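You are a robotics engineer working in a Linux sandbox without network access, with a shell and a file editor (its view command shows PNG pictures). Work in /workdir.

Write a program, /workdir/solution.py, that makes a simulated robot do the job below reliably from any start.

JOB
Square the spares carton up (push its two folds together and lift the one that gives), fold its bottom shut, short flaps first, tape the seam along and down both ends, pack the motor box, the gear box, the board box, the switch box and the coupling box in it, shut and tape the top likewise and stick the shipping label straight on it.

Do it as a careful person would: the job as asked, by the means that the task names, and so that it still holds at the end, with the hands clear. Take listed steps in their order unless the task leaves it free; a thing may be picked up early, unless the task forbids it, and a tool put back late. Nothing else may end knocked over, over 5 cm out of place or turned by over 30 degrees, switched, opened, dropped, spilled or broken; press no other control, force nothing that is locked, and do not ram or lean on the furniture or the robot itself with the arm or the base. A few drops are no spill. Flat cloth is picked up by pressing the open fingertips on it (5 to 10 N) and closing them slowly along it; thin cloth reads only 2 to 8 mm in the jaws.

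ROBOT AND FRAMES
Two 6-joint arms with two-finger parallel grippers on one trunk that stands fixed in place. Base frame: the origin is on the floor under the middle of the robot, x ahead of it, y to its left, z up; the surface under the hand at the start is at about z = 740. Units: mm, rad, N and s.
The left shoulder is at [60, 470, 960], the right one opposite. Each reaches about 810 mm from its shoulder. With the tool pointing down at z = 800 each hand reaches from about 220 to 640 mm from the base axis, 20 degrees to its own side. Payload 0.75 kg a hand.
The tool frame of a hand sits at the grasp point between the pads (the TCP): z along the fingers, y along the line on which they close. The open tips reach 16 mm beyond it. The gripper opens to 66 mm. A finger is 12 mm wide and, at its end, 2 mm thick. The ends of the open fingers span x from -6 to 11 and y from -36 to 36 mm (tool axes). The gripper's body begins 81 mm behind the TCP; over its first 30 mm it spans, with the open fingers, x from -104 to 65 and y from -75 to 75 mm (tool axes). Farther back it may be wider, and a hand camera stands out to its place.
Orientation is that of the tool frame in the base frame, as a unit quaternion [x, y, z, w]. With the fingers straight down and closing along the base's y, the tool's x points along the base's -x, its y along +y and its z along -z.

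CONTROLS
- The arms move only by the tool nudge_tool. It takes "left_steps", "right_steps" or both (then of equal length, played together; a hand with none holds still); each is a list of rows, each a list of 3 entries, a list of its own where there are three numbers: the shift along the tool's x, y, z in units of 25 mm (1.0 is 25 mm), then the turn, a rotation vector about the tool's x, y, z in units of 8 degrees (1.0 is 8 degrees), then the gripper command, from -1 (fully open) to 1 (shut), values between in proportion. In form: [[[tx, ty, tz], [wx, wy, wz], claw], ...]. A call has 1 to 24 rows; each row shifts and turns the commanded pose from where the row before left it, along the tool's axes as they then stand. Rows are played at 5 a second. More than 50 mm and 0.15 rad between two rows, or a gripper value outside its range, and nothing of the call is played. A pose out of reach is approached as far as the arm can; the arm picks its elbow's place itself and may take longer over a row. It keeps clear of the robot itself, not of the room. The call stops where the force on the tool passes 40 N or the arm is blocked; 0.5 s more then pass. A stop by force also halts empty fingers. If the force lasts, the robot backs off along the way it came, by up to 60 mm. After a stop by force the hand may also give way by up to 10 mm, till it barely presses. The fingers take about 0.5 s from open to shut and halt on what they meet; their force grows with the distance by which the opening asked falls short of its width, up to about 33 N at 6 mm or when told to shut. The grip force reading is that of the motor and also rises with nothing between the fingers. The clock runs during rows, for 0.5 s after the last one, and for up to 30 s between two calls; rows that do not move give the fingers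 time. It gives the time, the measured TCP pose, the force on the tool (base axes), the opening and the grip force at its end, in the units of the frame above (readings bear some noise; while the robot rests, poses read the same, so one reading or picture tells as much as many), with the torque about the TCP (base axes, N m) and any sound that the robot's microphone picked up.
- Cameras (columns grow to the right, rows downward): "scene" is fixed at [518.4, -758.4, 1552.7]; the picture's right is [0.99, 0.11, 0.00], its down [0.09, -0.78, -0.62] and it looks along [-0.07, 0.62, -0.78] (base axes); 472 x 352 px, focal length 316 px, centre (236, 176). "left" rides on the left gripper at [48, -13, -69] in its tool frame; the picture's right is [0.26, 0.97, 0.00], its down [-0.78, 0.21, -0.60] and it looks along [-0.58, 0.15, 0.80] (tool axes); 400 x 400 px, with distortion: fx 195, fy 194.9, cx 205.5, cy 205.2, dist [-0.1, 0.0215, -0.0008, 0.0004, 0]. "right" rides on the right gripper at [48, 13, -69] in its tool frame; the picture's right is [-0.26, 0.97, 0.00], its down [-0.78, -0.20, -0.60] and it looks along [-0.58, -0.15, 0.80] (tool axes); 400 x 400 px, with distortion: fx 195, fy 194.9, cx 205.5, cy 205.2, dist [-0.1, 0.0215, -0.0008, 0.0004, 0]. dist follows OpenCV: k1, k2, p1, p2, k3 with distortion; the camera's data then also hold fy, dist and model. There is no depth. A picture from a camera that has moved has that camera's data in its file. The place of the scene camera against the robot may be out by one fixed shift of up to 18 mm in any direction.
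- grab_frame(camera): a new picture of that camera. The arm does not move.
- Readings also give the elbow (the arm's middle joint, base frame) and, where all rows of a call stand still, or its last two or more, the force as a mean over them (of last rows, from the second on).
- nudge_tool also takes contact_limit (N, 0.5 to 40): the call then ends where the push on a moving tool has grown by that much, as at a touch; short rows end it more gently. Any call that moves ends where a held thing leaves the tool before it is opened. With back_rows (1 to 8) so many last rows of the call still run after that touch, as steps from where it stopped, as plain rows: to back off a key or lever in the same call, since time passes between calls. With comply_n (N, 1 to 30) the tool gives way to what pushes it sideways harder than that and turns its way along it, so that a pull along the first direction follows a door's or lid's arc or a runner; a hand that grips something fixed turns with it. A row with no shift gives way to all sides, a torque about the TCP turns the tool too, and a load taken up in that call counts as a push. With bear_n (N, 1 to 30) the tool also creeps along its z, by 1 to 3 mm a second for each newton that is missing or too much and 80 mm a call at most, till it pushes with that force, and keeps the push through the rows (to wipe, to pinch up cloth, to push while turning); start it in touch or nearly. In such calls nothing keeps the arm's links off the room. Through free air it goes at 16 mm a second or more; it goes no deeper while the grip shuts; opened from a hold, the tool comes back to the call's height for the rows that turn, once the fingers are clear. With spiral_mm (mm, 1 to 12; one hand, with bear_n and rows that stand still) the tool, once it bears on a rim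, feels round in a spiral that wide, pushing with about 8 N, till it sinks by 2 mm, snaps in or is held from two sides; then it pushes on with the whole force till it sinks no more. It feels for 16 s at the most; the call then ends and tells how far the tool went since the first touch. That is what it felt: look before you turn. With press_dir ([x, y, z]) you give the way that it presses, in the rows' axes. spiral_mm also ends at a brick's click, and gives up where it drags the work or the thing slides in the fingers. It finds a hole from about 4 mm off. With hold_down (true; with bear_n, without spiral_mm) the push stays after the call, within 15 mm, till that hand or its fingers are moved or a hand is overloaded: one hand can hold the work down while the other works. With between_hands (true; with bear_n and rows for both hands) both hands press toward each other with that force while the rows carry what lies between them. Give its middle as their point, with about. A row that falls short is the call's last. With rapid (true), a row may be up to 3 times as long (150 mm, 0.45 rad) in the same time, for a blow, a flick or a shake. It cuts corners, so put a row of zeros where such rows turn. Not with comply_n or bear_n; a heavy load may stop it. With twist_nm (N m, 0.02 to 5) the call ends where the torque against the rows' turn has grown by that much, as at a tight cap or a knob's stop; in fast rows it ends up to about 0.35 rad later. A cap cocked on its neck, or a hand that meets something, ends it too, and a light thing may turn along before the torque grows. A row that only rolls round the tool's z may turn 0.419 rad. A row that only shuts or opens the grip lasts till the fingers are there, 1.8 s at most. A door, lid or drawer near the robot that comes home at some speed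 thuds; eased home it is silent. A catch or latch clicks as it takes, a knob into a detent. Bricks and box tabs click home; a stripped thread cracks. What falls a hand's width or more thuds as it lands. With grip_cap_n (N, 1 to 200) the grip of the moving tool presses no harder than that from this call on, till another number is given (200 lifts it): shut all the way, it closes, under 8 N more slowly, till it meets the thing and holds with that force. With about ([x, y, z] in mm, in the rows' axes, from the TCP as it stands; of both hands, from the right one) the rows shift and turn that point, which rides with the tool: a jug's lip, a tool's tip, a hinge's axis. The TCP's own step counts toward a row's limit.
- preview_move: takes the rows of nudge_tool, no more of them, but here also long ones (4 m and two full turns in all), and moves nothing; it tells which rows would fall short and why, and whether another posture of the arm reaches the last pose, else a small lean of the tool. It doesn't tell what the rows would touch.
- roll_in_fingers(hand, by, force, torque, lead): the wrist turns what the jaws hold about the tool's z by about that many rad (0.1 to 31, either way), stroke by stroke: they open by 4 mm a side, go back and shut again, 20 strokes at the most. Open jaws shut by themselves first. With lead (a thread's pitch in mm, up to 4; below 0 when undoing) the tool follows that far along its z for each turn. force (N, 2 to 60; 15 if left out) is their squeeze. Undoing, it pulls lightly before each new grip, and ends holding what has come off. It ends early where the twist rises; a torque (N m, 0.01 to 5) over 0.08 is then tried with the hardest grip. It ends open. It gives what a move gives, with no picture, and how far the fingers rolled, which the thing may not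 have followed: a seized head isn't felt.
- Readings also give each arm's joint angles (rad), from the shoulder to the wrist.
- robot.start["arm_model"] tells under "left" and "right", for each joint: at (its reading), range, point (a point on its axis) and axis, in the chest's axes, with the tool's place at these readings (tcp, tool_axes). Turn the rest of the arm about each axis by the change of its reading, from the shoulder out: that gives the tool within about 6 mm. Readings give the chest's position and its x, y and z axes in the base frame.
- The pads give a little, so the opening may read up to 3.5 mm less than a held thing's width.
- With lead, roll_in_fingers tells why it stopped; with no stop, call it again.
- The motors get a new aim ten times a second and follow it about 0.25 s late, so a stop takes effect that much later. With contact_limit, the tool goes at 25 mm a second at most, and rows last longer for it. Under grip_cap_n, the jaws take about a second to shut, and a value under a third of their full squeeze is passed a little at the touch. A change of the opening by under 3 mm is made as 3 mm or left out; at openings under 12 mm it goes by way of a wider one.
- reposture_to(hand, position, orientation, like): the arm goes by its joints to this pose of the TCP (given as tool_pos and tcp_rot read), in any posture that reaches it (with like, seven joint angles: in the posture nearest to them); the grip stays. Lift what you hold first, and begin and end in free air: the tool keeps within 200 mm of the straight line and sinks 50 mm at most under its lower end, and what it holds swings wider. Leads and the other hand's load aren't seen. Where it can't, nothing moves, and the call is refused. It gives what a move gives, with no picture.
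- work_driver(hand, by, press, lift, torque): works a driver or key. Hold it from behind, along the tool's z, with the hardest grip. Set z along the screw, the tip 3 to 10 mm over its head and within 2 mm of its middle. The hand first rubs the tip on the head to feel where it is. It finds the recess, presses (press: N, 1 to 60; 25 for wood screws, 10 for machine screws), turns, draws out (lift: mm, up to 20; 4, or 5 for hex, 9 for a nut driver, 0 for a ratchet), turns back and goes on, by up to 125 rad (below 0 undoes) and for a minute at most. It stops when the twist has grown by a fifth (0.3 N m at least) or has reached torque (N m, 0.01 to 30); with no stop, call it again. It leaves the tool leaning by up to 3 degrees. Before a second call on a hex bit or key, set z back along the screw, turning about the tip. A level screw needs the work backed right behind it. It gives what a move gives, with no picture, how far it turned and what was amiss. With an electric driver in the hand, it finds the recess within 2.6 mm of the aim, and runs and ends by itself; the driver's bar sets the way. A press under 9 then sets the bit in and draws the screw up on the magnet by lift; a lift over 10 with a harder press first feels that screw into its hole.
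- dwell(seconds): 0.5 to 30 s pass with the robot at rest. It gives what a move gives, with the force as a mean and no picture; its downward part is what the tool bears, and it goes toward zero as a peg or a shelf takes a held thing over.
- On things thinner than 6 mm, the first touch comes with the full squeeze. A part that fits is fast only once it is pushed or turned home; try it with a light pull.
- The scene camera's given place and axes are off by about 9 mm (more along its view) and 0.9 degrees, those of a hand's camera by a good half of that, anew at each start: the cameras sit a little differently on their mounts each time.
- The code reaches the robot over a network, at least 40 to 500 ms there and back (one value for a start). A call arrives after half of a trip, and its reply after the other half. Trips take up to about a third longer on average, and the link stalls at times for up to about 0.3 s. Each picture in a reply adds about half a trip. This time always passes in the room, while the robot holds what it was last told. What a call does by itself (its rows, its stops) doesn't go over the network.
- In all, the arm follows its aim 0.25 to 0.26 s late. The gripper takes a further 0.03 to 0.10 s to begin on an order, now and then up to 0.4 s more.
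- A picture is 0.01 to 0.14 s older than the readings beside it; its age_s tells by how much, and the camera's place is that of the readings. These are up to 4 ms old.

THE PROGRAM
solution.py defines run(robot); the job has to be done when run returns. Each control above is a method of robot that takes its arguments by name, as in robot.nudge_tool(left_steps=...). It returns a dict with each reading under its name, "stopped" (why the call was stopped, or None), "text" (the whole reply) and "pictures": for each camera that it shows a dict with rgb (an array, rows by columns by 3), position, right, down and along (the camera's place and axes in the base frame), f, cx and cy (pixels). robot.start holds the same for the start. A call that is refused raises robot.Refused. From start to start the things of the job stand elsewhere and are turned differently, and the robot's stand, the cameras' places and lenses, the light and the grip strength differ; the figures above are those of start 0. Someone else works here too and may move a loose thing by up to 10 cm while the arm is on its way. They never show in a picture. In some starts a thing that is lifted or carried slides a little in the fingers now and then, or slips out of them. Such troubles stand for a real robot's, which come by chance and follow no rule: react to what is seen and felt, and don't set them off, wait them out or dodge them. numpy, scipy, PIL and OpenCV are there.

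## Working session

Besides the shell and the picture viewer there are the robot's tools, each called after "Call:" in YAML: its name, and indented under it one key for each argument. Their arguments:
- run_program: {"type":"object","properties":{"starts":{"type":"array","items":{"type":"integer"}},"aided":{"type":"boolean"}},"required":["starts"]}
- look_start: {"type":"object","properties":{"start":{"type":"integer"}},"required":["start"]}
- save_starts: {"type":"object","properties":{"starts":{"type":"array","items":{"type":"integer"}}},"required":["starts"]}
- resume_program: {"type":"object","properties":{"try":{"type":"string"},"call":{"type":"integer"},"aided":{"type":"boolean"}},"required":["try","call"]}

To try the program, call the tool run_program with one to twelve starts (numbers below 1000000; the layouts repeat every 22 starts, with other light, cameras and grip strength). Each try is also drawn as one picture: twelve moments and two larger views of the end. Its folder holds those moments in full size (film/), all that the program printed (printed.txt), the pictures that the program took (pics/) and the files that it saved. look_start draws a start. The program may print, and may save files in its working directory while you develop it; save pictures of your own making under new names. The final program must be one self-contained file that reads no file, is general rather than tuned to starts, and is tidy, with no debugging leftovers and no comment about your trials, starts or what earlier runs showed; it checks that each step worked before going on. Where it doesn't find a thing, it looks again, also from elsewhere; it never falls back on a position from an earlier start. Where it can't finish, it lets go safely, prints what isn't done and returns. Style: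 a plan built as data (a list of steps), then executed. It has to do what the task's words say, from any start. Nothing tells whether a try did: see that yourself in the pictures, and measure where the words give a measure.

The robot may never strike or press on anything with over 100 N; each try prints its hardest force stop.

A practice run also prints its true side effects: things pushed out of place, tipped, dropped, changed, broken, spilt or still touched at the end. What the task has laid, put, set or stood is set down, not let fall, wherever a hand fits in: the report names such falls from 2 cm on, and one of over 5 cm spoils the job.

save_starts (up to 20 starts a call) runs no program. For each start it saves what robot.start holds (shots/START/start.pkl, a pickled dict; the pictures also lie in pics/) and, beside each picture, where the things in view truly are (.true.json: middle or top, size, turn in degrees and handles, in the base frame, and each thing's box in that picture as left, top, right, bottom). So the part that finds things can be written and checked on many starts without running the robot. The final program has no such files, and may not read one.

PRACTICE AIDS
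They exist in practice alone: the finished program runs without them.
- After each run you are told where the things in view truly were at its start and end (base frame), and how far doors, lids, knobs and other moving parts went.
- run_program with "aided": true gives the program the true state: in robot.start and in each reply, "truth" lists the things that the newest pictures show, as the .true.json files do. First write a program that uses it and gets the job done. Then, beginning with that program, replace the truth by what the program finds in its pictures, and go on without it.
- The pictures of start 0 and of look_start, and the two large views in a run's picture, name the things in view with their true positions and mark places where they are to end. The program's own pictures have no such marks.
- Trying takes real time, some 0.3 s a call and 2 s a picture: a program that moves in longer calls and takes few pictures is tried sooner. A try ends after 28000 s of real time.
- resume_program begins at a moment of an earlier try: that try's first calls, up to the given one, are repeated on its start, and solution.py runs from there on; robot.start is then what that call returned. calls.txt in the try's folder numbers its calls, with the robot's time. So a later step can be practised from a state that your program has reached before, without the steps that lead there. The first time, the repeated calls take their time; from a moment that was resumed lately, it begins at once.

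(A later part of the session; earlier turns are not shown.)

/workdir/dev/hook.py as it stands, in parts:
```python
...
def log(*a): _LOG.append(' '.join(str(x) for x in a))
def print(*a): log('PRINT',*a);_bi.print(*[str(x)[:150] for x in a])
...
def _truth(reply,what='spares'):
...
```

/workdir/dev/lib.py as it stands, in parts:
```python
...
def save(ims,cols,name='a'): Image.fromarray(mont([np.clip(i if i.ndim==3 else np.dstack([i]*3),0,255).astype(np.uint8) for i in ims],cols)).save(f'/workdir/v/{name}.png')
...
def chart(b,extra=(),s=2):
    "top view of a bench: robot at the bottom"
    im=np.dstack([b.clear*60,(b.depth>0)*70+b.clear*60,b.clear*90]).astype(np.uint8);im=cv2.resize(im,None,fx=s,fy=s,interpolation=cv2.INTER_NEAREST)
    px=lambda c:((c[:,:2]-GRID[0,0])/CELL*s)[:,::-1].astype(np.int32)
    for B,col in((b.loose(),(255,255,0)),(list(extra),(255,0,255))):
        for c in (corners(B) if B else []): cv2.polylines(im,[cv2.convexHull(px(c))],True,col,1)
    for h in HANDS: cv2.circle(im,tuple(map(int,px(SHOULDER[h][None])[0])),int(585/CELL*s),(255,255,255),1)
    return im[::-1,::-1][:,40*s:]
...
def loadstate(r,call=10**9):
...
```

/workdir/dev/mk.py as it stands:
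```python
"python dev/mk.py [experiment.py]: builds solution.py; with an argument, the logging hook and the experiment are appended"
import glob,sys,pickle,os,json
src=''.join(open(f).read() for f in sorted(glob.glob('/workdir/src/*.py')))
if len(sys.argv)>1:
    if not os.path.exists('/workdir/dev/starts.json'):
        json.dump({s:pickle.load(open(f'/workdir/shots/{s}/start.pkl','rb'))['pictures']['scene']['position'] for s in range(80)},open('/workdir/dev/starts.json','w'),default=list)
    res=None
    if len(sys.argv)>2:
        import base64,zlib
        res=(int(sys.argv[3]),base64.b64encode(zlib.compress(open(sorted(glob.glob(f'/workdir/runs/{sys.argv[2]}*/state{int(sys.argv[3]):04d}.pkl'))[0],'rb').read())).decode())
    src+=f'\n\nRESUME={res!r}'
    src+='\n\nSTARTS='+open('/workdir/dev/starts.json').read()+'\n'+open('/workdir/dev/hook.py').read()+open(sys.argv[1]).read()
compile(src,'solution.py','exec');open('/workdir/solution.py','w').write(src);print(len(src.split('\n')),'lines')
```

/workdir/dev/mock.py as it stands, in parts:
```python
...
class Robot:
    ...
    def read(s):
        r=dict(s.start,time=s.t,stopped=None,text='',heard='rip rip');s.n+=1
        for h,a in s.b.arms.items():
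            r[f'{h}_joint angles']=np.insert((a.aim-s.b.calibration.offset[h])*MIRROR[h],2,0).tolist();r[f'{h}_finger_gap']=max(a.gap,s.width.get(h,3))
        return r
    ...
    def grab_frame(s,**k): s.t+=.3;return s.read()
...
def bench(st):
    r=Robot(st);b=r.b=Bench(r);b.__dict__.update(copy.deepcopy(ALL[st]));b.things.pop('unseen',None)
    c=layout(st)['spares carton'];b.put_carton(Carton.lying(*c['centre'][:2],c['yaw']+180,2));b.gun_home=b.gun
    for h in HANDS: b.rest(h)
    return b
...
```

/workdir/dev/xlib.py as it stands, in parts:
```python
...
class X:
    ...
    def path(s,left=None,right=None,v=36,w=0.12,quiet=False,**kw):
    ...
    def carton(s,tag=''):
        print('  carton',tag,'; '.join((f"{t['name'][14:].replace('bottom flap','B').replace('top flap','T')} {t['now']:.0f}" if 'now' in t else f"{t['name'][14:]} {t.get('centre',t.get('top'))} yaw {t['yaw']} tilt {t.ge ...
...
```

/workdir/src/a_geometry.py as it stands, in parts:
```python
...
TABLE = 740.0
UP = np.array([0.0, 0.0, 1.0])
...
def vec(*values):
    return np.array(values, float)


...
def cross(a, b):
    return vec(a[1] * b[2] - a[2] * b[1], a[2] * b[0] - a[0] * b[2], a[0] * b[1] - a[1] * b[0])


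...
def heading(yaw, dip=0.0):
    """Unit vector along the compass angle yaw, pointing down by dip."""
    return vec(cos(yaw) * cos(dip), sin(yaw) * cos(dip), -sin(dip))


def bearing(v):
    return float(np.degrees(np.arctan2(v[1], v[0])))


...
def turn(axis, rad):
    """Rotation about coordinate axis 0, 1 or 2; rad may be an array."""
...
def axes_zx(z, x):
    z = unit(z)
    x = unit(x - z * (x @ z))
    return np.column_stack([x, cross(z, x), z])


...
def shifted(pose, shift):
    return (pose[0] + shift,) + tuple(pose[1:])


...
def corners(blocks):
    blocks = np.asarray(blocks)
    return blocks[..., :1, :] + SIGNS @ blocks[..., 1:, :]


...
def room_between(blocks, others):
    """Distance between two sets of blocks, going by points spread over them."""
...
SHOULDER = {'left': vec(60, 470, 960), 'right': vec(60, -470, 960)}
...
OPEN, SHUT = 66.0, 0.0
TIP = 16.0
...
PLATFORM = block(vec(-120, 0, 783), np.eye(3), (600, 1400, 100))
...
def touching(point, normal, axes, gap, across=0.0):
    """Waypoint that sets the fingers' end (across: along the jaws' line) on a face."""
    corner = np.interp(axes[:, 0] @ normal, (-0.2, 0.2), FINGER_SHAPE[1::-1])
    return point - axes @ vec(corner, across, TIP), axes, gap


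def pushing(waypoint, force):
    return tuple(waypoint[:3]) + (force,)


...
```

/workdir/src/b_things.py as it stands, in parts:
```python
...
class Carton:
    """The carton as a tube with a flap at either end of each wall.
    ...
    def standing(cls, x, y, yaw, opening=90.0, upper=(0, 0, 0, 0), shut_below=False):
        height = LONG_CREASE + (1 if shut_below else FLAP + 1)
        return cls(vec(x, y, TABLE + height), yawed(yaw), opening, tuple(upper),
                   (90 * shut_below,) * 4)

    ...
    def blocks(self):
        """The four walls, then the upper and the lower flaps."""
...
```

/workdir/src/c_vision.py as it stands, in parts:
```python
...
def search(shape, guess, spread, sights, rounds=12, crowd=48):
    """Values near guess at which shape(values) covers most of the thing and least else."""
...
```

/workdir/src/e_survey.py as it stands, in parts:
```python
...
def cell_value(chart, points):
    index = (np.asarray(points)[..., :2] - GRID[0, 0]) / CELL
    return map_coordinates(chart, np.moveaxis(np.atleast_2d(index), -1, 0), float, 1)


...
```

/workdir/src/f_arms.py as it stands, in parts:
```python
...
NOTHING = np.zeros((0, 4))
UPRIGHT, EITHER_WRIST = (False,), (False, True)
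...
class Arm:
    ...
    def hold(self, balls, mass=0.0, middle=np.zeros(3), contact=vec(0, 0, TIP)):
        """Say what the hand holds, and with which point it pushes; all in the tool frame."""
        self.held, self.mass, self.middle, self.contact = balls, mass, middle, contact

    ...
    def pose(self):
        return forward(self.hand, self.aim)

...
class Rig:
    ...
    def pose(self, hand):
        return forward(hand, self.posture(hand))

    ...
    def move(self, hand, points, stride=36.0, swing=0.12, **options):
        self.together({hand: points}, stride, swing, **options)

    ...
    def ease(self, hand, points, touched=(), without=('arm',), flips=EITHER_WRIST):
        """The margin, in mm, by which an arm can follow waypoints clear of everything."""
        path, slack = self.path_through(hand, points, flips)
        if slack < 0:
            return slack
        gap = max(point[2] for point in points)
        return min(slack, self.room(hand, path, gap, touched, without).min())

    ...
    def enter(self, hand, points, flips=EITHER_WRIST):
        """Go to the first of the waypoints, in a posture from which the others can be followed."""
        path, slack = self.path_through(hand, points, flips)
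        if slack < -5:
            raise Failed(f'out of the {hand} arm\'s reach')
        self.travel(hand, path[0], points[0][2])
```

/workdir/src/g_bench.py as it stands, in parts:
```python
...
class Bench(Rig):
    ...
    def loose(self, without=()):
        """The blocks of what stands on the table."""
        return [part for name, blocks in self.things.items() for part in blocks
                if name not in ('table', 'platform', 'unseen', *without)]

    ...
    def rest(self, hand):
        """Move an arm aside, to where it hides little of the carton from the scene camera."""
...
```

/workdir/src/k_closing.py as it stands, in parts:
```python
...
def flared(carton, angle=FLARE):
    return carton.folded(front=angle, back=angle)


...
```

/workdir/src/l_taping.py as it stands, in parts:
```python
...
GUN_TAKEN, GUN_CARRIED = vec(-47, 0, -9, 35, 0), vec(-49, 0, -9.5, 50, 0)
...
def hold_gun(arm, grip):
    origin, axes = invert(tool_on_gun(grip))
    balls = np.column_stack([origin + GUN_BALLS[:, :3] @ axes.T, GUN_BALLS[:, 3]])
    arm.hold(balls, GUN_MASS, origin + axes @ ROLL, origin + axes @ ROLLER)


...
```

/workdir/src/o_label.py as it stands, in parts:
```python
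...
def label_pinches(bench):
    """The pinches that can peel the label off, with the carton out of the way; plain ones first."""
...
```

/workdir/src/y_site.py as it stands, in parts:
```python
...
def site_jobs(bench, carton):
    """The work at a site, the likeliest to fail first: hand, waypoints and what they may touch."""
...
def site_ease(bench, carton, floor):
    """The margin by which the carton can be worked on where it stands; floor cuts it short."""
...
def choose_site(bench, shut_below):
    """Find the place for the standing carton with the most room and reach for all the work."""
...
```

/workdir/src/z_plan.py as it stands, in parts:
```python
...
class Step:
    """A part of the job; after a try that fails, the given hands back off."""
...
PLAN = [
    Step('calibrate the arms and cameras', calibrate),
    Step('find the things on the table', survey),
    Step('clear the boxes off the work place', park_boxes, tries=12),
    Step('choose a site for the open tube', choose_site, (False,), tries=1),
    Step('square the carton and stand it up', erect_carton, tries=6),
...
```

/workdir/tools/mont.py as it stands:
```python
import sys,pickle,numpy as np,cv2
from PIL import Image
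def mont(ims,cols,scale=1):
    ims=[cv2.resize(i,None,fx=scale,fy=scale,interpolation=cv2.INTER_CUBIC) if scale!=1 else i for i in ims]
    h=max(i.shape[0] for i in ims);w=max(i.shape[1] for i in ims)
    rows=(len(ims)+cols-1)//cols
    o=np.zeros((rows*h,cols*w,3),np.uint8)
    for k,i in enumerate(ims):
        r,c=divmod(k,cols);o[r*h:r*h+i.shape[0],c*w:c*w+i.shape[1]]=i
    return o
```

```bash
cd /workdir && cat > dev/x18.py <<'E'
def back_off(*a): pass
def give_up(*a): pass
def probe(bench):
    bench.rest('left')
    spot=max([k[0] for k in bench.carton.blocks()[4:] if k[0][2]>750],key=lambda p:p[0]).copy();spot[2]=TABLE+8
    yaw=bearing(spot-SHOULDER['right']);hand='right'
    def state():
        x=bench.robot.grab_frame(camera='scene');s=_truth(x);log('      T',s);return s
    def tip():
        p,a=bench.pose(hand);return p+a[:,2]*TIP-spot
    state()
    for name,dip,vertical in (('V45',45,1),('H45',45,0),('V65',65,1)):
        toward=heading(yaw,dip);axes=axes_zx(toward,cross(toward,UP) if vertical else UP)
        if vertical and bench.ease(hand,[touching(spot+UP*35,UP,axes,SHUT)],(),list(bench.things))<0: axes=axes@turn(2,np.pi)
        point=touching(spot,UP,axes,SHUT);up=shifted(point,UP*35)
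        bench.enter(hand,[up,point])
        for F in (7,11,14,16):
            try:
                bench.move(hand,[pushing(point,-UP*F)],8);z0=tip()
                bench.move(hand,[pushing(point,-UP*F+heading(yaw)*k) for k in (4,-3,4,0)],10);z1=tip()
            except Failed as e: log('failed',e);z0=z1=tip()
            try:
                bench.move(hand,[up],10);log('  PROBE',name,F,z0,z1,'lifted',tip());state()
            except Failed as e: log('failed up',e)
PLAN[2:]=[Step('probe',probe,tries=1)]
E
python dev/mk.py dev/x18.py
```

```text
3270 lines
```

Call:
run_program:
  starts: [70]
  aided: true

```text
start 70: the program ran to its end; ended at 145 s after 76 calls; force stops 5, the hardest at 44 N; side effects: none; picture: runs/116_start70/film.png
truly, at the start (base frame, mm): spares carton middle [423.0, -209.0, 742.0], turned -82.0 degrees; motor box middle [366.0, 66.0, 763.0], turned -66.0 degrees; spares carton inside top [379.0, -215.0, 828.0], turned -82.0 degrees; gear box middle [658.0, -118.0, 756.0], turned -44.0 degrees; board box middle [392.0, 218.0, 751.0], turned -75.0 degrees; switch box middle [505.0, 132.0, 753.0], turned 95.0 degrees; coupling box middle [521.0, -26.0, 755.0], turned -32.0 degrees; shipping label middle [674.0, 164.0, 815.0], turned -112.0 degrees; spares carton left bottom flap middle [329.0, -186.0, 749.0], turned to 0.0 degrees (shut 90.0, open 0.0); spares carton front bottom flap middle [330.0, -222.0, 742.0], turned to 0.0 degrees (shut 90.0, open 0.0); spares carton left wall middle [419.0, -174.0, 749.0], turned to 2.0 degrees (shut 90.0, open 0.0); spares carton left top flap middle [508.0, -162.0, 749.0], turned to 0.0 degrees (shut 90.0, open 0.0); spares carton back bottom flap middle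 [353.0, -390.0, 752.0], turned to 0.0 degrees (shut 90.0, open 0.0); spares carton front top flap middle [516.0, -197.0, 742.0], turned to 0.0 degrees (shut 90.0, open 0.0); spares carton back wall middle [446.0, -377.0, 752.0], turned to 178.0 degrees (shut 90.0, open 0.0); spares carton back top flap middle [539.0, -365.0, 752.0], turned to 0.0 degrees (shut 90.0, open 0.0)
truly, at the end (base frame, mm): spares carton middle [422.0, -209.0, 742.0], turned -84.0 degrees; motor box middle [366.0, 66.0, 763.0], turned -66.0 degrees; spares carton inside top [377.0, -213.0, 829.0], turned -84.0 degrees; gear box middle [658.0, -118.0, 756.0], turned -44.0 degrees; board box middle [392.0, 218.0, 751.0], turned -75.0 degrees; switch box middle [505.0, 132.0, 753.0], turned 95.0 degrees; coupling box middle [521.0, -26.0, 755.0], turned -32.0 degrees; shipping label middle [674.0, 164.0, 815.0], turned -112.0 degrees; spares carton back top flap middle [533.0, -368.0, 751.0], turned to 0.4 degrees (shut 90.0, open 0.0); spares carton back wall middle [439.0, -378.0, 752.0], turned to 178.0 degrees (shut 90.0, open 0.0); spares carton front top flap middle [515.0, -199.0, 742.0], turned to 0.5 degrees (shut 90.0, open 0.0); spares carton back bottom flap middle [346.0, -387.0, 752.0], turned to 0.0 degrees (shut 90.0, open 0.0); spares carton left top flap middle [508.0, -164.0, 749.0], turned to -0.1 degrees (shut 90.0, open 0.0); spares carton left wall middle [418.0, -174.0, 749.0], turned to 2.0 degrees (shut 90.0, open 0.0); red tape gun middle [524.0, -596.0, 769.0], turned 10.0 degrees; spares carton front bottom flap middle [328.0, -218.0, 742.0], turned to -0.0 degrees (shut 90.0, open 0.0)
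truly, parts that move: spares carton left bottom flap turns from 90 (shut) to 0 (open) degrees: 0 at the start, 0 to 0 on the way, 0 at the end; spares carton front bottom flap turns from 90 (shut) to 0 (open) degrees: 0 at the start, 0 to 0 on the way, -0 at the end; spares carton left wall turns from 90 (shut) to 0 (open) degrees: 2 at the start, 2 to 2 on the way, 2 at the end; spares carton left top flap turns from 90 (shut) to 0 (open) degrees: 0 at the start, -0.1 to 0 on the way, -0.1 at the end; spares carton back bottom flap turns from 90 (shut) to 0 (open) degrees: 0 at the start, 0 to 0 on the way, 0 at the end; spares carton front top flap turns from 90 (shut) to 0 (open) degrees: 0 at the start, 0 to 0.5 on the way, 0.5 at the end; spares carton back wall turns from 90 (shut) to 0 (open) degrees: 178 at the start, 178 to 178 on the way, 178 at the end; spares carton back top flap turns from 90 (shut) to 0 (open) degrees: 0 at the start, 0 to 0.4 on the way, 0.4 at the end
trouble in "probe": out of the right arm's reach
```

```bash
cd /workdir; sed -n '/== probe/,$p' runs/116_start70/log.txt | cut -c1-200
```

```text
== probe () call 46 t95
      T  [423, -209, 742] y-82.0 t0
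#51 t106 probe:3263 | r lag(-1,2,3) r0 g0.0 F(0,0,-7) est(12,2,-15) rd33
#52 t107 probe:3264 | r lag(1,2,4) r0 g0.0 F(0,0,-7) est(7,1,-12) rd28
#53 t109 probe:3267 | r lag(-1,2,-1) r0 g0.0 F(0,0,0) est(0,-1,0) rd11
  PROBE V45 7 [-1.2  5.1  3.3] [0.3 5.4 3.8] lifted [-2.1  4.9 33.7]
      T  [424, -209, 742] y-83.0 t0; backW 178; leftW 2
#56 STOP ['probe:3263'] stopped in row 5 (right hand): the force on the tool passed its limit at 40 N (t [-1.4 -0.8 -1.6]
#57 t115 probe:3263 | r lag(1,1,3) r0 g0.0 F(0,0,-11) est(4,1,-15) rd33
#58 t116 probe:3264 | r lag(0,2,3) r0 g0.0 F(0,0,-11) est(6,1,-15) rd30
#59 t118 probe:3267 | r lag(1,-1,0) r0 g0.0 F(0,0,0) est(-3,0,1) rd9
  PROBE V45 11 [0.2 4.5 3.3] [-0.4  4.9  2.7] lifted [-0.2  2.2 35.1]
      T  [422, -209, 742] y-83.0 t0; backW 178; leftW 2
#62 STOP ['probe:3263'] stopped in row 5 (right hand): the force on the tool passed its limit at 40 N (t [-0.1 -0.6  0.6]
#63 t124 probe:3263 | r lag(-1,-1,3) r0 g0.0 F(0,0,-14) est(9,2,-21) rd36
#65 STOP ['probe:3264'] stopped in row 4 (right hand): the force on the tool passed its limit at 40 N (t [-1.9 -0.3  2.4]
#66 t129 probe:3264 | r lag(1,-1,3) r0 g0.0 F(0,0,-14) est(5,1,-18) rd36
#67 t131 probe:3267 | r lag(1,0,2) r0 g0.0 F(0,0,0) est(3,1,-3) rd9
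  PROBE V45 14 [-1.2  1.8  2.6] [0.1 2.6 2.7] lifted [ 0.   3.2 37.4]
      T  [423, -209, 742] y-84.0 t0; backW 178; leftW 2
#70 STOP ['probe:3263'] stopped in row 5 (right hand): the force on the tool passed its limit at 44 N (t [ 2.2 -0.4 -0.9]
#72 STOP ['probe:3263'] stopped in row 4 (right hand): the force on the tool passed its limit at 40 N (t [-4.  -1.1  2.9]
#73 t140 probe:3263 | r lag(1,-1,3) r0 g0.0 F(0,0,-16) est(4,1,-20) rd34
#74 t142 probe:3264 | r lag(2,-1,4) r0 g0.0 F(0,0,-16) est(4,1,-20) rd34
#75 t144 probe:3267 | r lag(3,1,4) r1 g0.0 F(0,0,0) est(-4,-1,0) rd9
  PROBE V45 16 [0.8 2.2 3.3] [1.3 2.3 3.5] lifted [ 2.   4.6 38.7]
      T  [422, -209, 742] y-84.0 t0; backW 178; leftW 2
PRINT trouble in "probe": out of the right arm's reach
   cpu 0 site None
MARK 76
```

```bash
cd /workdir && cat > /tmp/s.py <<'E'
import glob,re,os
for d in sorted(glob.glob('/workdir/runs/1[01]*_start*')):
    if not os.path.exists(d+'/log.txt'): continue
    L=open(d+'/log.txt').read().split('\n')
    for i,l in enumerate(L):
        if re.match(r'#\d+ t\d+ (cut_tape|tape_near_end):\d+ \| l',l):
            j=max(k for k in range(i) if L[k].startswith('== '))
            h=' / '.join(re.sub(r'.*heard: | t .*','',x) for x in L[j:i] if 'heard' in x)
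            s=next((x for x in L[i:i+6] if 'snap ' in x and '[' in x),'');z=re.search(r'\[.*?\]',s)
            rp=next((x for x in L[i:i+6] if 'RIPS' in x),'')
            print(os.path.basename(d)[:11],L[j][12:16],re.search(r'lag\S+',l)[0],z and z[0],rp.strip()[:18],'|',h)
E
python /tmp/s.py | awk '/top/' | tail -50; sed -n '/tape the top () call/,/put the tape gun back/p' runs/114_start56/log.txt | cut -c1-130 | tail -62
```

```text
102_start10 top  lag(-1,2,-12) [518, -157, 814] RIPS 3 aside 0.0 g | rip / rip, rip / snap
102_start2 top  lag(-2,3,-12) [506, -156, 813] RIPS 3 aside 0.0 g | rip / rip, rip / snap
104_start15 top  lag(2,1,0) [497, -188, 792] RIPS 2 aside -9.0  | rip / rip / snap
104_start17 top  lag(2,0,1) [523, -153, 792] RIPS 2 aside 0.0 g | rip / rip / snap
105_start12 top  lag(1,1,1) [476, -176, 792] RIPS 3 aside 0.0 g | rip / rip, snap, rip / snap
105_start13 top  lag(2,1,1) [526, -156, 792] RIPS 2 aside 0.0 g | rip / rip / snap
105_start4 top  lag(0,0,0) [523, -155, 792] RIPS 3 aside 0.0 g | rip / rip / snap, rip / snap
108_start27 top  lag(-2,0,2) [521, -152, 792] RIPS 3 aside 0.0 g | rip / rip, snap, rip / snap
108_start29 top  lag(2,1,-1) [530, -154, 792] RIPS 3 aside 0.0 g | rip / rip, snap, rip / snap
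108_start35 top  lag(3,2,-1) [525, -147, 792] RIPS 3 aside 0.0 g | rip / rip, snap, rip / snap
108_start36 top  lag(0,-1,0) [531, -163, 792] RIPS 3 aside 0.0 g | rip / rip, snap, rip / snap
108_start37 top  lag(-1,1,1) [523, -171, 792] RIPS 3 aside 0.0 g | rip / rip, snap, rip / snap
108_start39 top  lag(0,1,-1) [525, -152, 792] RIPS 2 aside 0.0 g | rip / rip / snap
108_start46 top  lag(-2,1,1) [520, -155, 792] RIPS 3 aside 0.0 g | rip / rip, snap, rip / snap
109_start25 top  lag(2,-1,-1) [516, -162, 792] RIPS 2 aside 0.0 g | rip / rip / snap
109_start26 top  lag(0,0,0) [518, -156, 792] RIPS 2 aside 0.0 g | rip / rip / snap
109_start28 top  lag(3,2,-1) [527, -164, 792] RIPS 3 aside 0.0 g | rip / rip, snap, rip / snap
109_start40 top  lag(0,0,-2) [521, -149, 792] RIPS 3 aside 0.0 g | rip / rip, snap, rip / snap
109_start41 top  lag(1,0,0) [523, -156, 792] RIPS 3 aside 0.0 g | rip / rip, snap, rip / snap
110_start42 top  lag(1,1,-1) [518, -152, 792] RIPS 3 aside 0.0 g | rip / rip, snap, rip / snap
110_start43 top  lag(0,0,-1) [512, -172, 792] RIPS 3 aside 0.0 g | rip / rip, snap, rip / snap
110_start48 top  lag(0,0,-1) [520, -144, 792] RIPS 2 aside -9.0  | rip / rip / snap
110_start51 top  lag(0,-1,0) [527, -161, 792] RIPS 3 aside 0.0 g | rip / rip, snap, rip / snap
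110_start52 top  lag(0,0,0) [519, -161, 792] RIPS 2 aside 0.0 g | rip / rip / snap
114_start56 top  lag(-5,3,-22) [488, -172, 805] RIPS 3 aside -18.0 | rip / rip / rip / snap
114_start57 top  lag(0,1,0) [451, -209, 792] RIPS 3 aside 0.0 g | rip / rip, snap, rip / snap
114_start59 top  lag(3,3,-2) [531, -164, 792] RIPS 2 aside -18.0 | rip / rip / snap
114_start62 top  lag(1,0,0) [525, -159, 792] RIPS 2 aside 0.0 g | rip / rip / snap
114_start63 top  lag(1,0,0) [515, -164, 792] RIPS 2 aside -9.0  | rip / rip / snap
114_start65 top  lag(3,2,2) [472, -194, 792] RIPS 2 aside 0.0 g | rip / rip / snap
114_start66 top  lag(2,3,-1) [518, -160, 792] RIPS 3 aside -18.0 | rip / rip / rip / snap
114_start67 top  lag(0,0,-2) [528, -160, 792] RIPS 3 aside 0.0 g | rip / rip, snap, rip / snap
115_start68 top  lag(2,-1,2) [511, -161, 792] RIPS 3 aside 0.0 g | rip / rip, snap, rip / snap
115_start70 top  lag(1,0,-1) [523, -145, 792] RIPS 3 aside -9.0  | rip / rip, rip / snap
115_start71 top  lag(2,-1,0) [532, -149, 792] RIPS 3 aside 0.0 g | rip / rip, snap, rip / snap
115_start72 top  lag(0,4,-14) [489, -182, 811] RIPS 4 aside -9.0  | rip / rip / rip, snap, rip / snap
115_start73 top  lag(1,1,-1) [520, -155, 792] RIPS 2 aside 0.0 g | rip / rip / snap
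115_start74 top  lag(1,2,1) [526, -146, 792] RIPS 3 aside 0.0 g | rip / rip, snap, rip / snap
115_start75 top  lag(-1,-1,0) [516, -121, 792] RIPS 2 aside -9.0  | rip / rip / snap
115_start76 top  lag(0,1,0) [516, -156, 792] RIPS 3 aside -9.0  | rip / rip, snap, rip / snap
115_start77 top  lag(9,5,0) [520, -151, 792] RIPS 3 aside -18.0 | rip / rip / rip / snap
115_start78 top  lag(3,1,-1) [503, -177, 792] RIPS 2 aside 0.0 g | rip / rip / snap
115_start79 top  lag(1,1,1) [519, -155, 792] RIPS 3 aside 0.0 g | rip / rip, snap, rip / snap
   >> heard: rip t 1116.9
#620 t1117 lead:2509 | r lag(1,0,5) r0 g21.9 F(0,0,-6) est(1,1,-6) rd9
#621 t1118 lead:2509 | r lag(-3,-2,-1) r1 g21.9 F(0,0,-6) est(0,1,-4) rd4
   >> heard: rip, rip, rip t 1121.9
#622 t1122 lead:2509 | r lag(-1,-4,0) r1 g21.9 F(0,0,-6) est(-1,0,-4) rd5
#623 t1123 lead:2509 | r lag(0,0,0) r0 g21.9 F(0,0,0) est(-1,0,3) rd11
#624 t1125 tape_seam:2545 | l lag(-10,-4,-10) r1 g60.5 F(0,0,0) est(0,3,4) rd7
#625 t1128 tape_seam:2547 | l lag(-5,-1,-10) r1 g0.0 F(0,0,0) est(0,1,2) rd4
#626 t1130 tape_seam:2548 | l lag(-4,-1,0) r1 g0.0 F(0,0,-7) est(1,-1,-10) rd21
#628 t1131 lead:2509 | r lag(2,0,5) r0 g21.9 F(0,0,0) est(-1,0,1) rd10
#629 t1132 settle:1223 roll_tape:2517 | r lag(0,1,1) r0 g21.9 F(0,0,0) est(-1,0,1) rd3
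#630 t1133 settle:1223 roll_tape:2517 | r lag(-2,1,-1) r0 g21.9 F(0,0,0) est(0,0,1) rd3
#631 t1134 settle:1223 roll_tape:2517 | r lag(3,-2,1) r1 g21.9 F(0,0,0) est(-2,0,1) rd3
#632 t1136 lead:2509 | r lag(2,-2,1) r1 g21.9 F(0,0,-6) est(-1,0,-6) rd11
   >> heard: rip, rip, rip t 1140.5
#633 t1140 lead:2509 | r lag(4,-7,0) r1 g21.9 F(0,0,-6) est(-1,1,-5) rd8
#634 t1142 lead:2509 | r lag(-2,-2,-2) r1 g21.9 F(0,0,0) est(0,1,2) rd10
#636 t1143 lead:2509 | r lag(0,-1,-1) r0 g21.9 F(0,0,0) est(0,0,2) rd12
#637 t1145 lead:2509 | r lag(0,-2,1) r1 g21.9 F(0,0,-6) est(0,1,-6) rd10
   >> heard: rip, rip, rip t 1149.1
#638 t1149 lead:2509 | r lag(4,-6,1) r1 g21.9 F(0,0,-6) est(-1,1,-5) rd9
#639 t1150 lead:2509 | r lag(-1,-2,-3) r0 g21.9 F(0,0,0) est(0,0,2) rd9
#641 t1152 lead:2509 | r lag(-1,-2,-2) r1 g21.9 F(0,0,0) est(0,1,1) rd12
#642 t1153 settle:1223 roll_tape:2517 | r lag(1,0,1) r0 g21.9 F(0,0,0) est(0,1,1) rd8
#643 t1154 settle:1223 roll_tape:2517 | r lag(3,1,2) r1 g21.9 F(0,0,0) est(-1,0,1) rd3
#644 t1155 settle:1223 roll_tape:2517 | r lag(1,-2,2) r0 g21.9 F(0,0,0) est(0,0,1) rd8
#645 t1156 lead:2509 | r lag(1,-1,1) r1 g21.9 F(0,0,-6) est(-1,0,-6) rd10
   >> heard: rip, rip t 1160.2
#646 t1160 lead:2509 | r lag(5,-5,1) r1 g21.9 F(0,0,-6) est(-2,1,-4) rd9
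#647 t1162 lead:2509 | r lag(0,-3,-2) r1 g21.9 F(0,0,0) est(-1,1,2) rd10
   cpu 1 site [ 427.4 -222.9  119.6]
MARK 647
   RIPS 12 aside -9.0 grip [-52.2  -1.2 -12.   45.1  -1.9]
    snap 648:  [491, -181, 792] y-59.0 t90; backT 90; backW 91; frontB 90; frontT 90; leftB 90; leftT 90; rightB 90; rightT 90; ri
== tape the top () call 648 t1162
#649 t1166 lead:2509 | r lag(0,0,4) r0 g21.9 F(0,0,0) est(0,0,0) rd18
#651 t1167 lead:2509 | r lag(0,0,5) r0 g21.9 F(0,0,0) est(0,1,-1) rd2
#652 t1168 settle:1223 roll_tape:2517 | r lag(2,1,2) r1 g21.9 F(0,0,0) est(-1,0,-1) rd2
#653 t1170 settle:1223 roll_tape:2517 | r lag(0,-1,-1) r0 g21.9 F(0,0,0) est(-1,0,-1) rd14
   >> heard: rip t 1171.0
#654 t1171 lead:2509 | r lag(3,-11,3) r2 g21.9 F(2,-4,0) est(1,-1,-1) rd22
#655 t1172 lead:2509 | r lag(-1,-7,2) r2 g22.3 F(2,-4,0) est(3,-3,-2) rd22
#656 t1175 lead:2509 | r lag(0,-12,3) r3 g22.5 F(2,-4,0) est(3,-2,-2) rd6
#657 t1176 lead:2509 | r lag(-2,-2,-2) r1 g22.5 F(0,0,0) est(0,0,-1) rd15
#659 t1178 lead:2509 | r lag(-3,-2,-5) r1 g22.5 F(0,0,0) est(1,0,-1) rd19
#660 t1179 settle:1223 roll_tape:2517 | r lag(2,-2,0) r1 g22.5 F(0,0,0) est(0,0,-1) rd13
#661 t1180 settle:1223 roll_tape:2517 | r lag(2,0,2) r0 g22.5 F(0,0,0) est(0,0,-1) rd10
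#662 t1181 settle:1223 roll_tape:2517 | r lag(1,1,1) r0 g22.5 F(0,0,0) est(-1,0,-1) rd9
   >> heard: rip t 1182.4
#663 t1182 lead:2509 | r lag(-3,2,6) r1 g23.2 F(2,-4,0) est(4,-4,-3) rd22
   >> heard: rip t 1184.7
#664 t1185 lead:2509 | r lag(-3,-1,8) r1 g23.5 F(2,-4,0) est(4,-3,-3) rd8
#665 t1186 lead:2509 | r lag(0,1,3) r0 g23.5 F(0,0,0) est(0,0,-1) rd14
   >> heard: snap t 1191.5
#666 t1192 cut_tape:2559 | r lag(0,1,0) r0 g23.0 F(0,0,0) est(0,1,-1) rd11
#667 t1193 cut_tape:2559 | r lag(1,2,2) r0 g23.0 F(0,0,0) est(0,1,1) rd13
#668 t1194 cut_tape:2560 | l lag(-5,3,-22) r2 g0.0 F(0,0,0) est(0,0,5) rd12
   cpu 0 site [ 427.4 -222.9  119.6]
MARK 668
   RIPS 3 aside -18.0 grip [-53.8  -0.3  -6.1  33.1   4.9]
    snap 669:  [488, -172, 805] y-59.0 t91; backT 90; backW 91; frontB 90; frontT 90; leftB 90; leftT 90; rightB 90; rightT 90; ri
== put the tape gun back () call 669 t1194
```

```bash
cd /workdir && for r in 102_start10 104_start15; do grep -n -A12 "^def edge_hold" runs/$r/solution.py; done; grep -n "l lag" runs/102_start10/log.txt | tail -5 | cut -c1-150;  grep -n "l lag" runs/102_start2/log.txt | tail -5| cut -c1-150; grep -n -A8 "def tape_seam" runs/102_start10/solution.py; grep -n -A8 "def tape_near_end" runs/102_start10/solution.py; tail -22 runs/102_start10/log.txt | cut -c1-170
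```

```text
2101:def edge_hold(carton):
2102-    """The left hand's waypoints to hold the carton down beside the gun's way."""
2103-    toward = heading(carton.yaw + 150, 32)
2104-    axes = axes_zx(toward, cross(toward, UP))
2105-    point = touching(carton.at(84, -68, 0), UP, axes, SHUT)
2106-    return [shifted(point, UP * 35), pushing(point, -UP * 12)]
2107-
2108-
2109-def on_lying_gun(place, grip, gap, rise):
2110-    """Waypoints from above the lying gun down to a grip on it."""
2111-    point = compose(gun_lying(*place), tool_on_gun(grip)) + (gap,)
2112-    return [shifted(point, UP * rise), point]
2113-
2188:def edge_hold(carton):
2189-    """The left hand's waypoints to hold the carton down beside the gun's way."""
2190-    toward = heading(carton.yaw + 150, 32)
2191-    axes = axes_zx(toward, cross(toward, UP))
2192-    point = touching(carton.at(84, -68, 0), UP, axes, SHUT)
2193-    return [shifted(point, UP * 35), pushing(point, -UP * 7)]
2194-
2195-
2196-def on_lying_gun(place, grip, gap, rise):
2197-    """Waypoints from above the lying gun down to a grip on it."""
2198-    point = compose(gun_lying(*place), tool_on_gun(grip)) + (gap,)
2199-    return [shifted(point, UP * rise), point]
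2200-
402:#450 t1024 fold_front_flap:2037 | l lag(0,1,-3) r1 g59.4 F(0,0,-15) est(3,-5,-15) rd25
440:#481 t1080 tape_seam:2205 | l lag(-3,-1,-1) r0 g59.7 F(0,0,0) est(1,-1,0) rd6
441:#482 t1084 tape_seam:2207 | l lag(0,0,1) r0 g0.0 F(0,0,0) est(0,0,0) rd3
442:#483 t1086 tape_seam:2208 | l lag(-2,1,-2) r1 g0.0 F(0,0,-12) est(2,-3,-13) rd26
477:#512 t1141 tape_near_end:2216 | l lag(-1,2,-12) r1 g0.0 F(0,0,0) est(0,0,3) rd10
395:#422 t802 fold_front_flap:2037 | l lag(-1,1,0) r1 g59.9 F(0,0,-15) est(4,-6,-16) rd26
435:#455 t851 tape_seam:2205 | l lag(-3,-1,3) r0 g59.9 F(0,0,0) est(2,-2,-1) rd10
436:#456 t854 tape_seam:2207 | l lag(1,0,0) r0 g0.0 F(0,0,0) est(1,-1,1) rd4
437:#457 t856 tape_seam:2208 | l lag(-2,2,1) r1 g0.0 F(0,0,-12) est(2,-4,-15) rd27
473:#487 t903 tape_near_end:2216 | l lag(-2,3,-12) r1 g0.0 F(0,0,0) est(0,0,3) rd10
2202:def tape_seam(bench):
2203-    """Once the tape holds the flaps, the left hand moves out of the gun's way."""
2204-    roll_tape(bench, SEAM[0])
2205-    bench.shift('left', UP * 25, 8)
2206-    way = edge_hold(bench.carton)
2207-    bench.move('left', way[:1], 20, 0.1)
2208-    bench.move('left', way[1:], 8)
2209-    for stretch in SEAM[1:]:
2210-        roll_tape(bench, stretch)
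2213:def tape_near_end(bench):
2214-    roll_tape(bench, NEAR_END)
2215-    bench.move('right', gun_way(bench.carton, bench.gun_grip, CUT), 12, 0.06)
2216-    bench.shift('left', UP * 40, 10)
2217-
2218-
2219-def return_gun(bench):
2220-    """The gun lands on its nose and settles flat as the hand comes down."""
2221-    arm = bench.arms['right']
#518 t1158 return_gun:2228 | r lag(2,1,-1) r0 g21.6 F(0,0,0) est(-1,0,1) rd10
#519 t1159 settle:1160 return_gun:2229 | r lag(0,2,-4) r0 g21.6 F(0,0,0) est(-3,0,2) rd13
#520 t1163 return_gun:2230 | r lag(-7,-2,-1) r1 g21.6 F(0,0,-4) est(3,0,-4) rd22
#521 t1164 return_gun:2232 | r lag(-6,-1,0) r0 g21.6 F(0,0,0) est(3,-1,-2) rd19
#522 t1166 grip:1153 return_gun:2233 | r lag(-4,0,-3) r0 g49.7 F(0,0,0) est(-1,1,1) rd8
#523 t1168 return_gun:2235 | r lag(0,-1,-2) r0 g63.7 F(0,0,0) est(-3,1,4) rd7
   cpu 0 site [ 449.9 -211.6  123.9]
MARK 524
    snap 525:  [470, 483, 1043] y-31.0 t140; backT 90; backW 92; frontB 90; frontT 90; leftT 90; leftW 88
#526 STOP ['travel:1235', 'enter:1242', 'peek:1318'] stopped in row 16 (left hand): the force on the tool passed its limit at 41 N (t [ 11.7 -13.2   5.5]
no tape pic stopped in row 16 (left hand): the force on the tool passed its limit at 41 N (the readings are from after the stop); the commanded pose is now the measured o
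== lay the label on () call 526 t1173
  #534 see FAILED guess [ 440.9 -209.9  123.4   90. ] | truth  [464, 479, 1032] y-37.0 t132; backB 90; backT 90; backW 88; frontT 90; leftT 90; leftW 92
PRINT trouble in "lay the label on": the carton does not show where or as it should be
  #540 see FAILED guess [ 440.9 -209.9  123.4   90. ] | truth  [464, 480, 1032] y-37.0 t132; backB 90; backT 90; backW 88; frontT 90; leftT 90; leftW 92
PRINT trouble in "lay the label on": the carton does not show where or as it should be
  #546 see FAILED guess [ 440.9 -209.9  123.4   90. ] | truth  [463, 480, 1032] y-37.0 t133; backB 90; backT 90; backW 88; frontT 90; leftT 90; leftW 92
PRINT trouble in "lay the label on": the carton does not show where or as it should be
   cpu 2 site [ 449.9 -211.6  123.9]
MARK 547
    snap 548:  [463, 480, 1032] y-37.0 t133; backB 90; backT 90; backW 88; frontT 90; leftT 90; leftW 92
PRINT not done: lay the label on; press the label down
```

```bash
cd /workdir && grep -h "tape_seam:.*| l .*F(0,0,-7)" runs/11[45]_*/log.txt | awk '{split($1,a,"#"); if (a[2]>480) print $(NF-1),$NF}' | tr '\n' ' '; echo; cat > /tmp/t.py <<'E'
exec(open('/workdir/dev/lib.py').read())
b=loadstate('115_start69');print(b.carton.centre,b.carton.yaw,b.site,b.label,b.gun)
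for k,v in b.things.items(): print(k,[x[0] for x in v][:1])
def detail(site):
    carton=flared(Carton.standing(*site,shut_below=True));obstacles=b.loose(['carton'])+[PLATFORM]
    out=[cell_value(b.depth, corners(carton.blocks()[:4]).reshape(-1, 3)).min() + 38,room_between(carton.blocks(), obstacles) - 15]
    for hand,way,ignored in site_jobs(b,carton):
        if 'gun' in ignored: hold_gun(b.arms[hand],GUN_CARRIED)
        out.append(b.ease(hand,way,(),('arm','carton',*ignored),UPRIGHT if 'gun' in ignored else EITHER_WRIST));b.arms[hand].hold(NOTHING)
    print(vec(*site),np.array(out))
print('table room gun left right front flareL flareR turnL turnR')
for s in (b.site,(450,-190,120),(458,-205,123),(430,-220,120),(420,-230,118),(440,-230,125)): detail(s)
for seed in range(4):
    t=time.time();b.random=np.random.default_rng(seed)
    try: choose_site(b,True);detail(b.site)
    except Failed as e: print(e)
    print(time.time()-t)
save([chart(b)],1)
E
python /tmp/t.py
```

```text
est(1,-1,-10) rd21 est(1,-2,-10) rd18 est(2,-4,-8) rd20 est(2,-3,-8) rd17 est(0,-1,-9) rd17 est(2,-4,-8) rd19 est(0,0,-9) rd20 est(-1,1,-9) rd17 est(1,-2,-9) rd21 est(2,-4,-9) rd20 est(0,0,-8) rd19 est(1,-2,-9) rd19 est(1,-2,-9) rd14 est(1,-2,-10) rd16 est(-1,2,-9) rd19 est(3,-5,-8) rd21 est(1,-5,-10) rd21 est(2,-3,-9) rd20 est(2,-4,-9) rd18 
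[ 443.2 -191.6  877.5] 125.58691925642717 [ 445.8 -192.3  128.3] [637.1  65.1  -1.8] [ 466.7 -646.9   12.8]
table [array([ 700., -200.,  690.])]
platform [array([-120.,    0.,  783.])]
carton [array([372.2, -92.3, 877.5])]
leaflet [array([ 815. , -307.5,  875. ])]
gun [array([ 383.6, -683.2,  769. ])]
feeder [array([662.1,  64.4, 777.5])]
motor box [array([ 315., -810.,  763.])]
gear box [array([ 420., -795.,  756.])]
board box [array([ 510., -795.,  751.])]
switch box [array([ 390., -900.,  753.])]
coupling box [array([ 300., -930.,  755.])]
table room gun left right front flareL flareR turnL turnR
[ 445.8 -192.3  128.3] [ 84.5 106.5   8.7  10.6  58.6 110.3  33.1 114.3   6.4  10.1]
[ 450. -190.  120.] [ 95.9 117.3 -40.6  24.3  66.3  85.5  35.9 107.2  48.9  30.5]
[ 458. -205.  123.] [101.  113.6  14.7  13.7  62.8 100.7  32.1 114.5  41.6  20. ]
[ 430. -220.  120.] [ 75.9  97.9  10.7  13.5  55.4  88.1  30.1 108.8  32.8  22.3]
[ 420. -230.  118.] [68.1 90.1 11.   8.1 52.  79.4 22.  93.  33.4 22.3]
[ 440. -230.  125.] [ 81.3 103.3   8.7   5.1  50.2  96.1  34.9 115.2  16.8  21.6]
[ 459.6 -202.5  123.8] [101.8 111.4  15.5  15.9  62.9 103.1  36.  114.3  39.4  16.5]
13.733348608016968
[ 455.4 -204.3  123.7] [ 97.7 115.7  13.5  16.7  61.7 102.   37.3 114.5  36.7  19.3]
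13.311241149902344
[ 460.7 -203.   124.1] [102.7 110.1  15.4  15.1  62.7 104.4  35.8 114.3  39.1  14.8]
13.661905288696289
[ 458.9 -201.8  124. ] [101.  112.   14.6  17.   62.8 103.3  37.6 114.3  38.1  16.3]
11.681086778640747
```

```bash
cd /workdir && grep -n "choose a site for packing" runs/115_start69/log.txt; ls runs/115_start69/state* | tail -3; cat > /tmp/t2.py <<'E'
exec(open('/tmp/t.py').read().split("print('table")[0].replace("loadstate('115_start69')","loadstate('115_start69',int(sys.argv[1]))"))
best, site, pinches = -150.0, vec(450, -190, 120), label_pinches(b)
for scale in np.linspace(1, 0.1, 400):
    other = site + b.random.normal(size=3) * scale * (40, 40, 10)
    carton = flared(Carton.standing(*other, shut_below=True))
    ease = site_ease(b, carton, best)
    if ease>best: best,site=ease,other;print(round(scale,2),end=' ');detail(site)
E
python /tmp/t2.py $(ls runs/115_start69/state* | tail -2 | head -1 | grep -o '[0-9]\{4\}') | tail -22
```

```text
333:== choose a site for packing (True,) call 402 t690
334:PRINT trouble in "choose a site for packing": no room to stand the carton
338:PRINT not done: choose a site for packing; turn the carton over; spread the long flaps; pack the motor box; pack the gear box; pack the board box; pack the switch box; pack the coupling box; fold the top shut; take the tape gun; tape the top; put the tape gun back; check the tape on the top; lay the label on; press the label down
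runs/115_start69/state0391.pkl
runs/115_start69/state0401.pkl
runs/115_start69/state0402.pkl
platform [array([-120.,    0.,  783.])]
carton [array([372.2, -92.3, 877.5])]
leaflet [array([ 815. , -307.5,  875. ])]
gun [array([ 383.6, -683.2,  769. ])]
feeder [array([662.1,  64.4, 777.5])]
motor box [array([ 315., -810.,  763.])]
gear box [array([ 420., -795.,  756.])]
board box [array([ 510., -795.,  751.])]
switch box [array([ 390., -900.,  753.])]
coupling box [array([ 300., -930.,  755.])]
1.0 [ 379.1 -156.8  146.7] [  6.7  33.7   1.5 -64.3  34.1 105.6  -0.2 114.6 -42.8 -13. ]
0.99 [ 347.5 -170.7  147.5] [-24.8   2.2  -0.5  -0.1  27.4  72.7  18.  111.9 -59.8  10.2]
0.98 [ 342.3 -100.8  143.7] [-29.9  -2.9  -0.5  -1.1  56.5  90.6   9.3 101.6 -55.9  20. ]
0.96 [377.6 -57.2 145.4] [  5.3  32.3   1.7 -47.2  37.9 111.8   0.  112.2 -42.8 -22.1]
0.95 [352.5 -34.3 143.8] [-19.8   7.2 -40.5 -18.9  55.9  97.   11.9 110.5 -45.9   3. ]
0.89 [375.7 -58.  146.5] [  3.4  30.4   1.3 -22.3  35.8 111.8   9.5 112.2 -42.8 -26.7]
0.85 [377.   -5.  145.3] [  4.6  31.6 -40.4 -12.8  14.  110.1   9.   92.7 -42.8 -42.5]
0.36 [379.1 -14.1 144.9] [  6.7  33.7 -40.5 -27.2  18.4 110.4   7.1  98.  -41.1 -36.6]
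0.33 [381.7 -21.5 145. ] [  9.4  36.4 -40.6 -39.9  19.2 110.5   6.2 100.7 -38.7 -38.2]
0.3 [380.7 -19.9 144.2] [  8.4  35.4 -40.5 -40.   22.9 110.6   4.7 102.1 -38.7 -29.6]
0.17 [381.3 -18.3 143.7] [  9.   36.  -40.5 -38.3  23.6 110.6   3.8 101.5 -38.7 -27.2]
0.11 [382.1 -13.7 144. ] [  9.8  36.8 -40.4 -31.   19.5 110.3   4.6  97.4 -38.7 -32.7]
```

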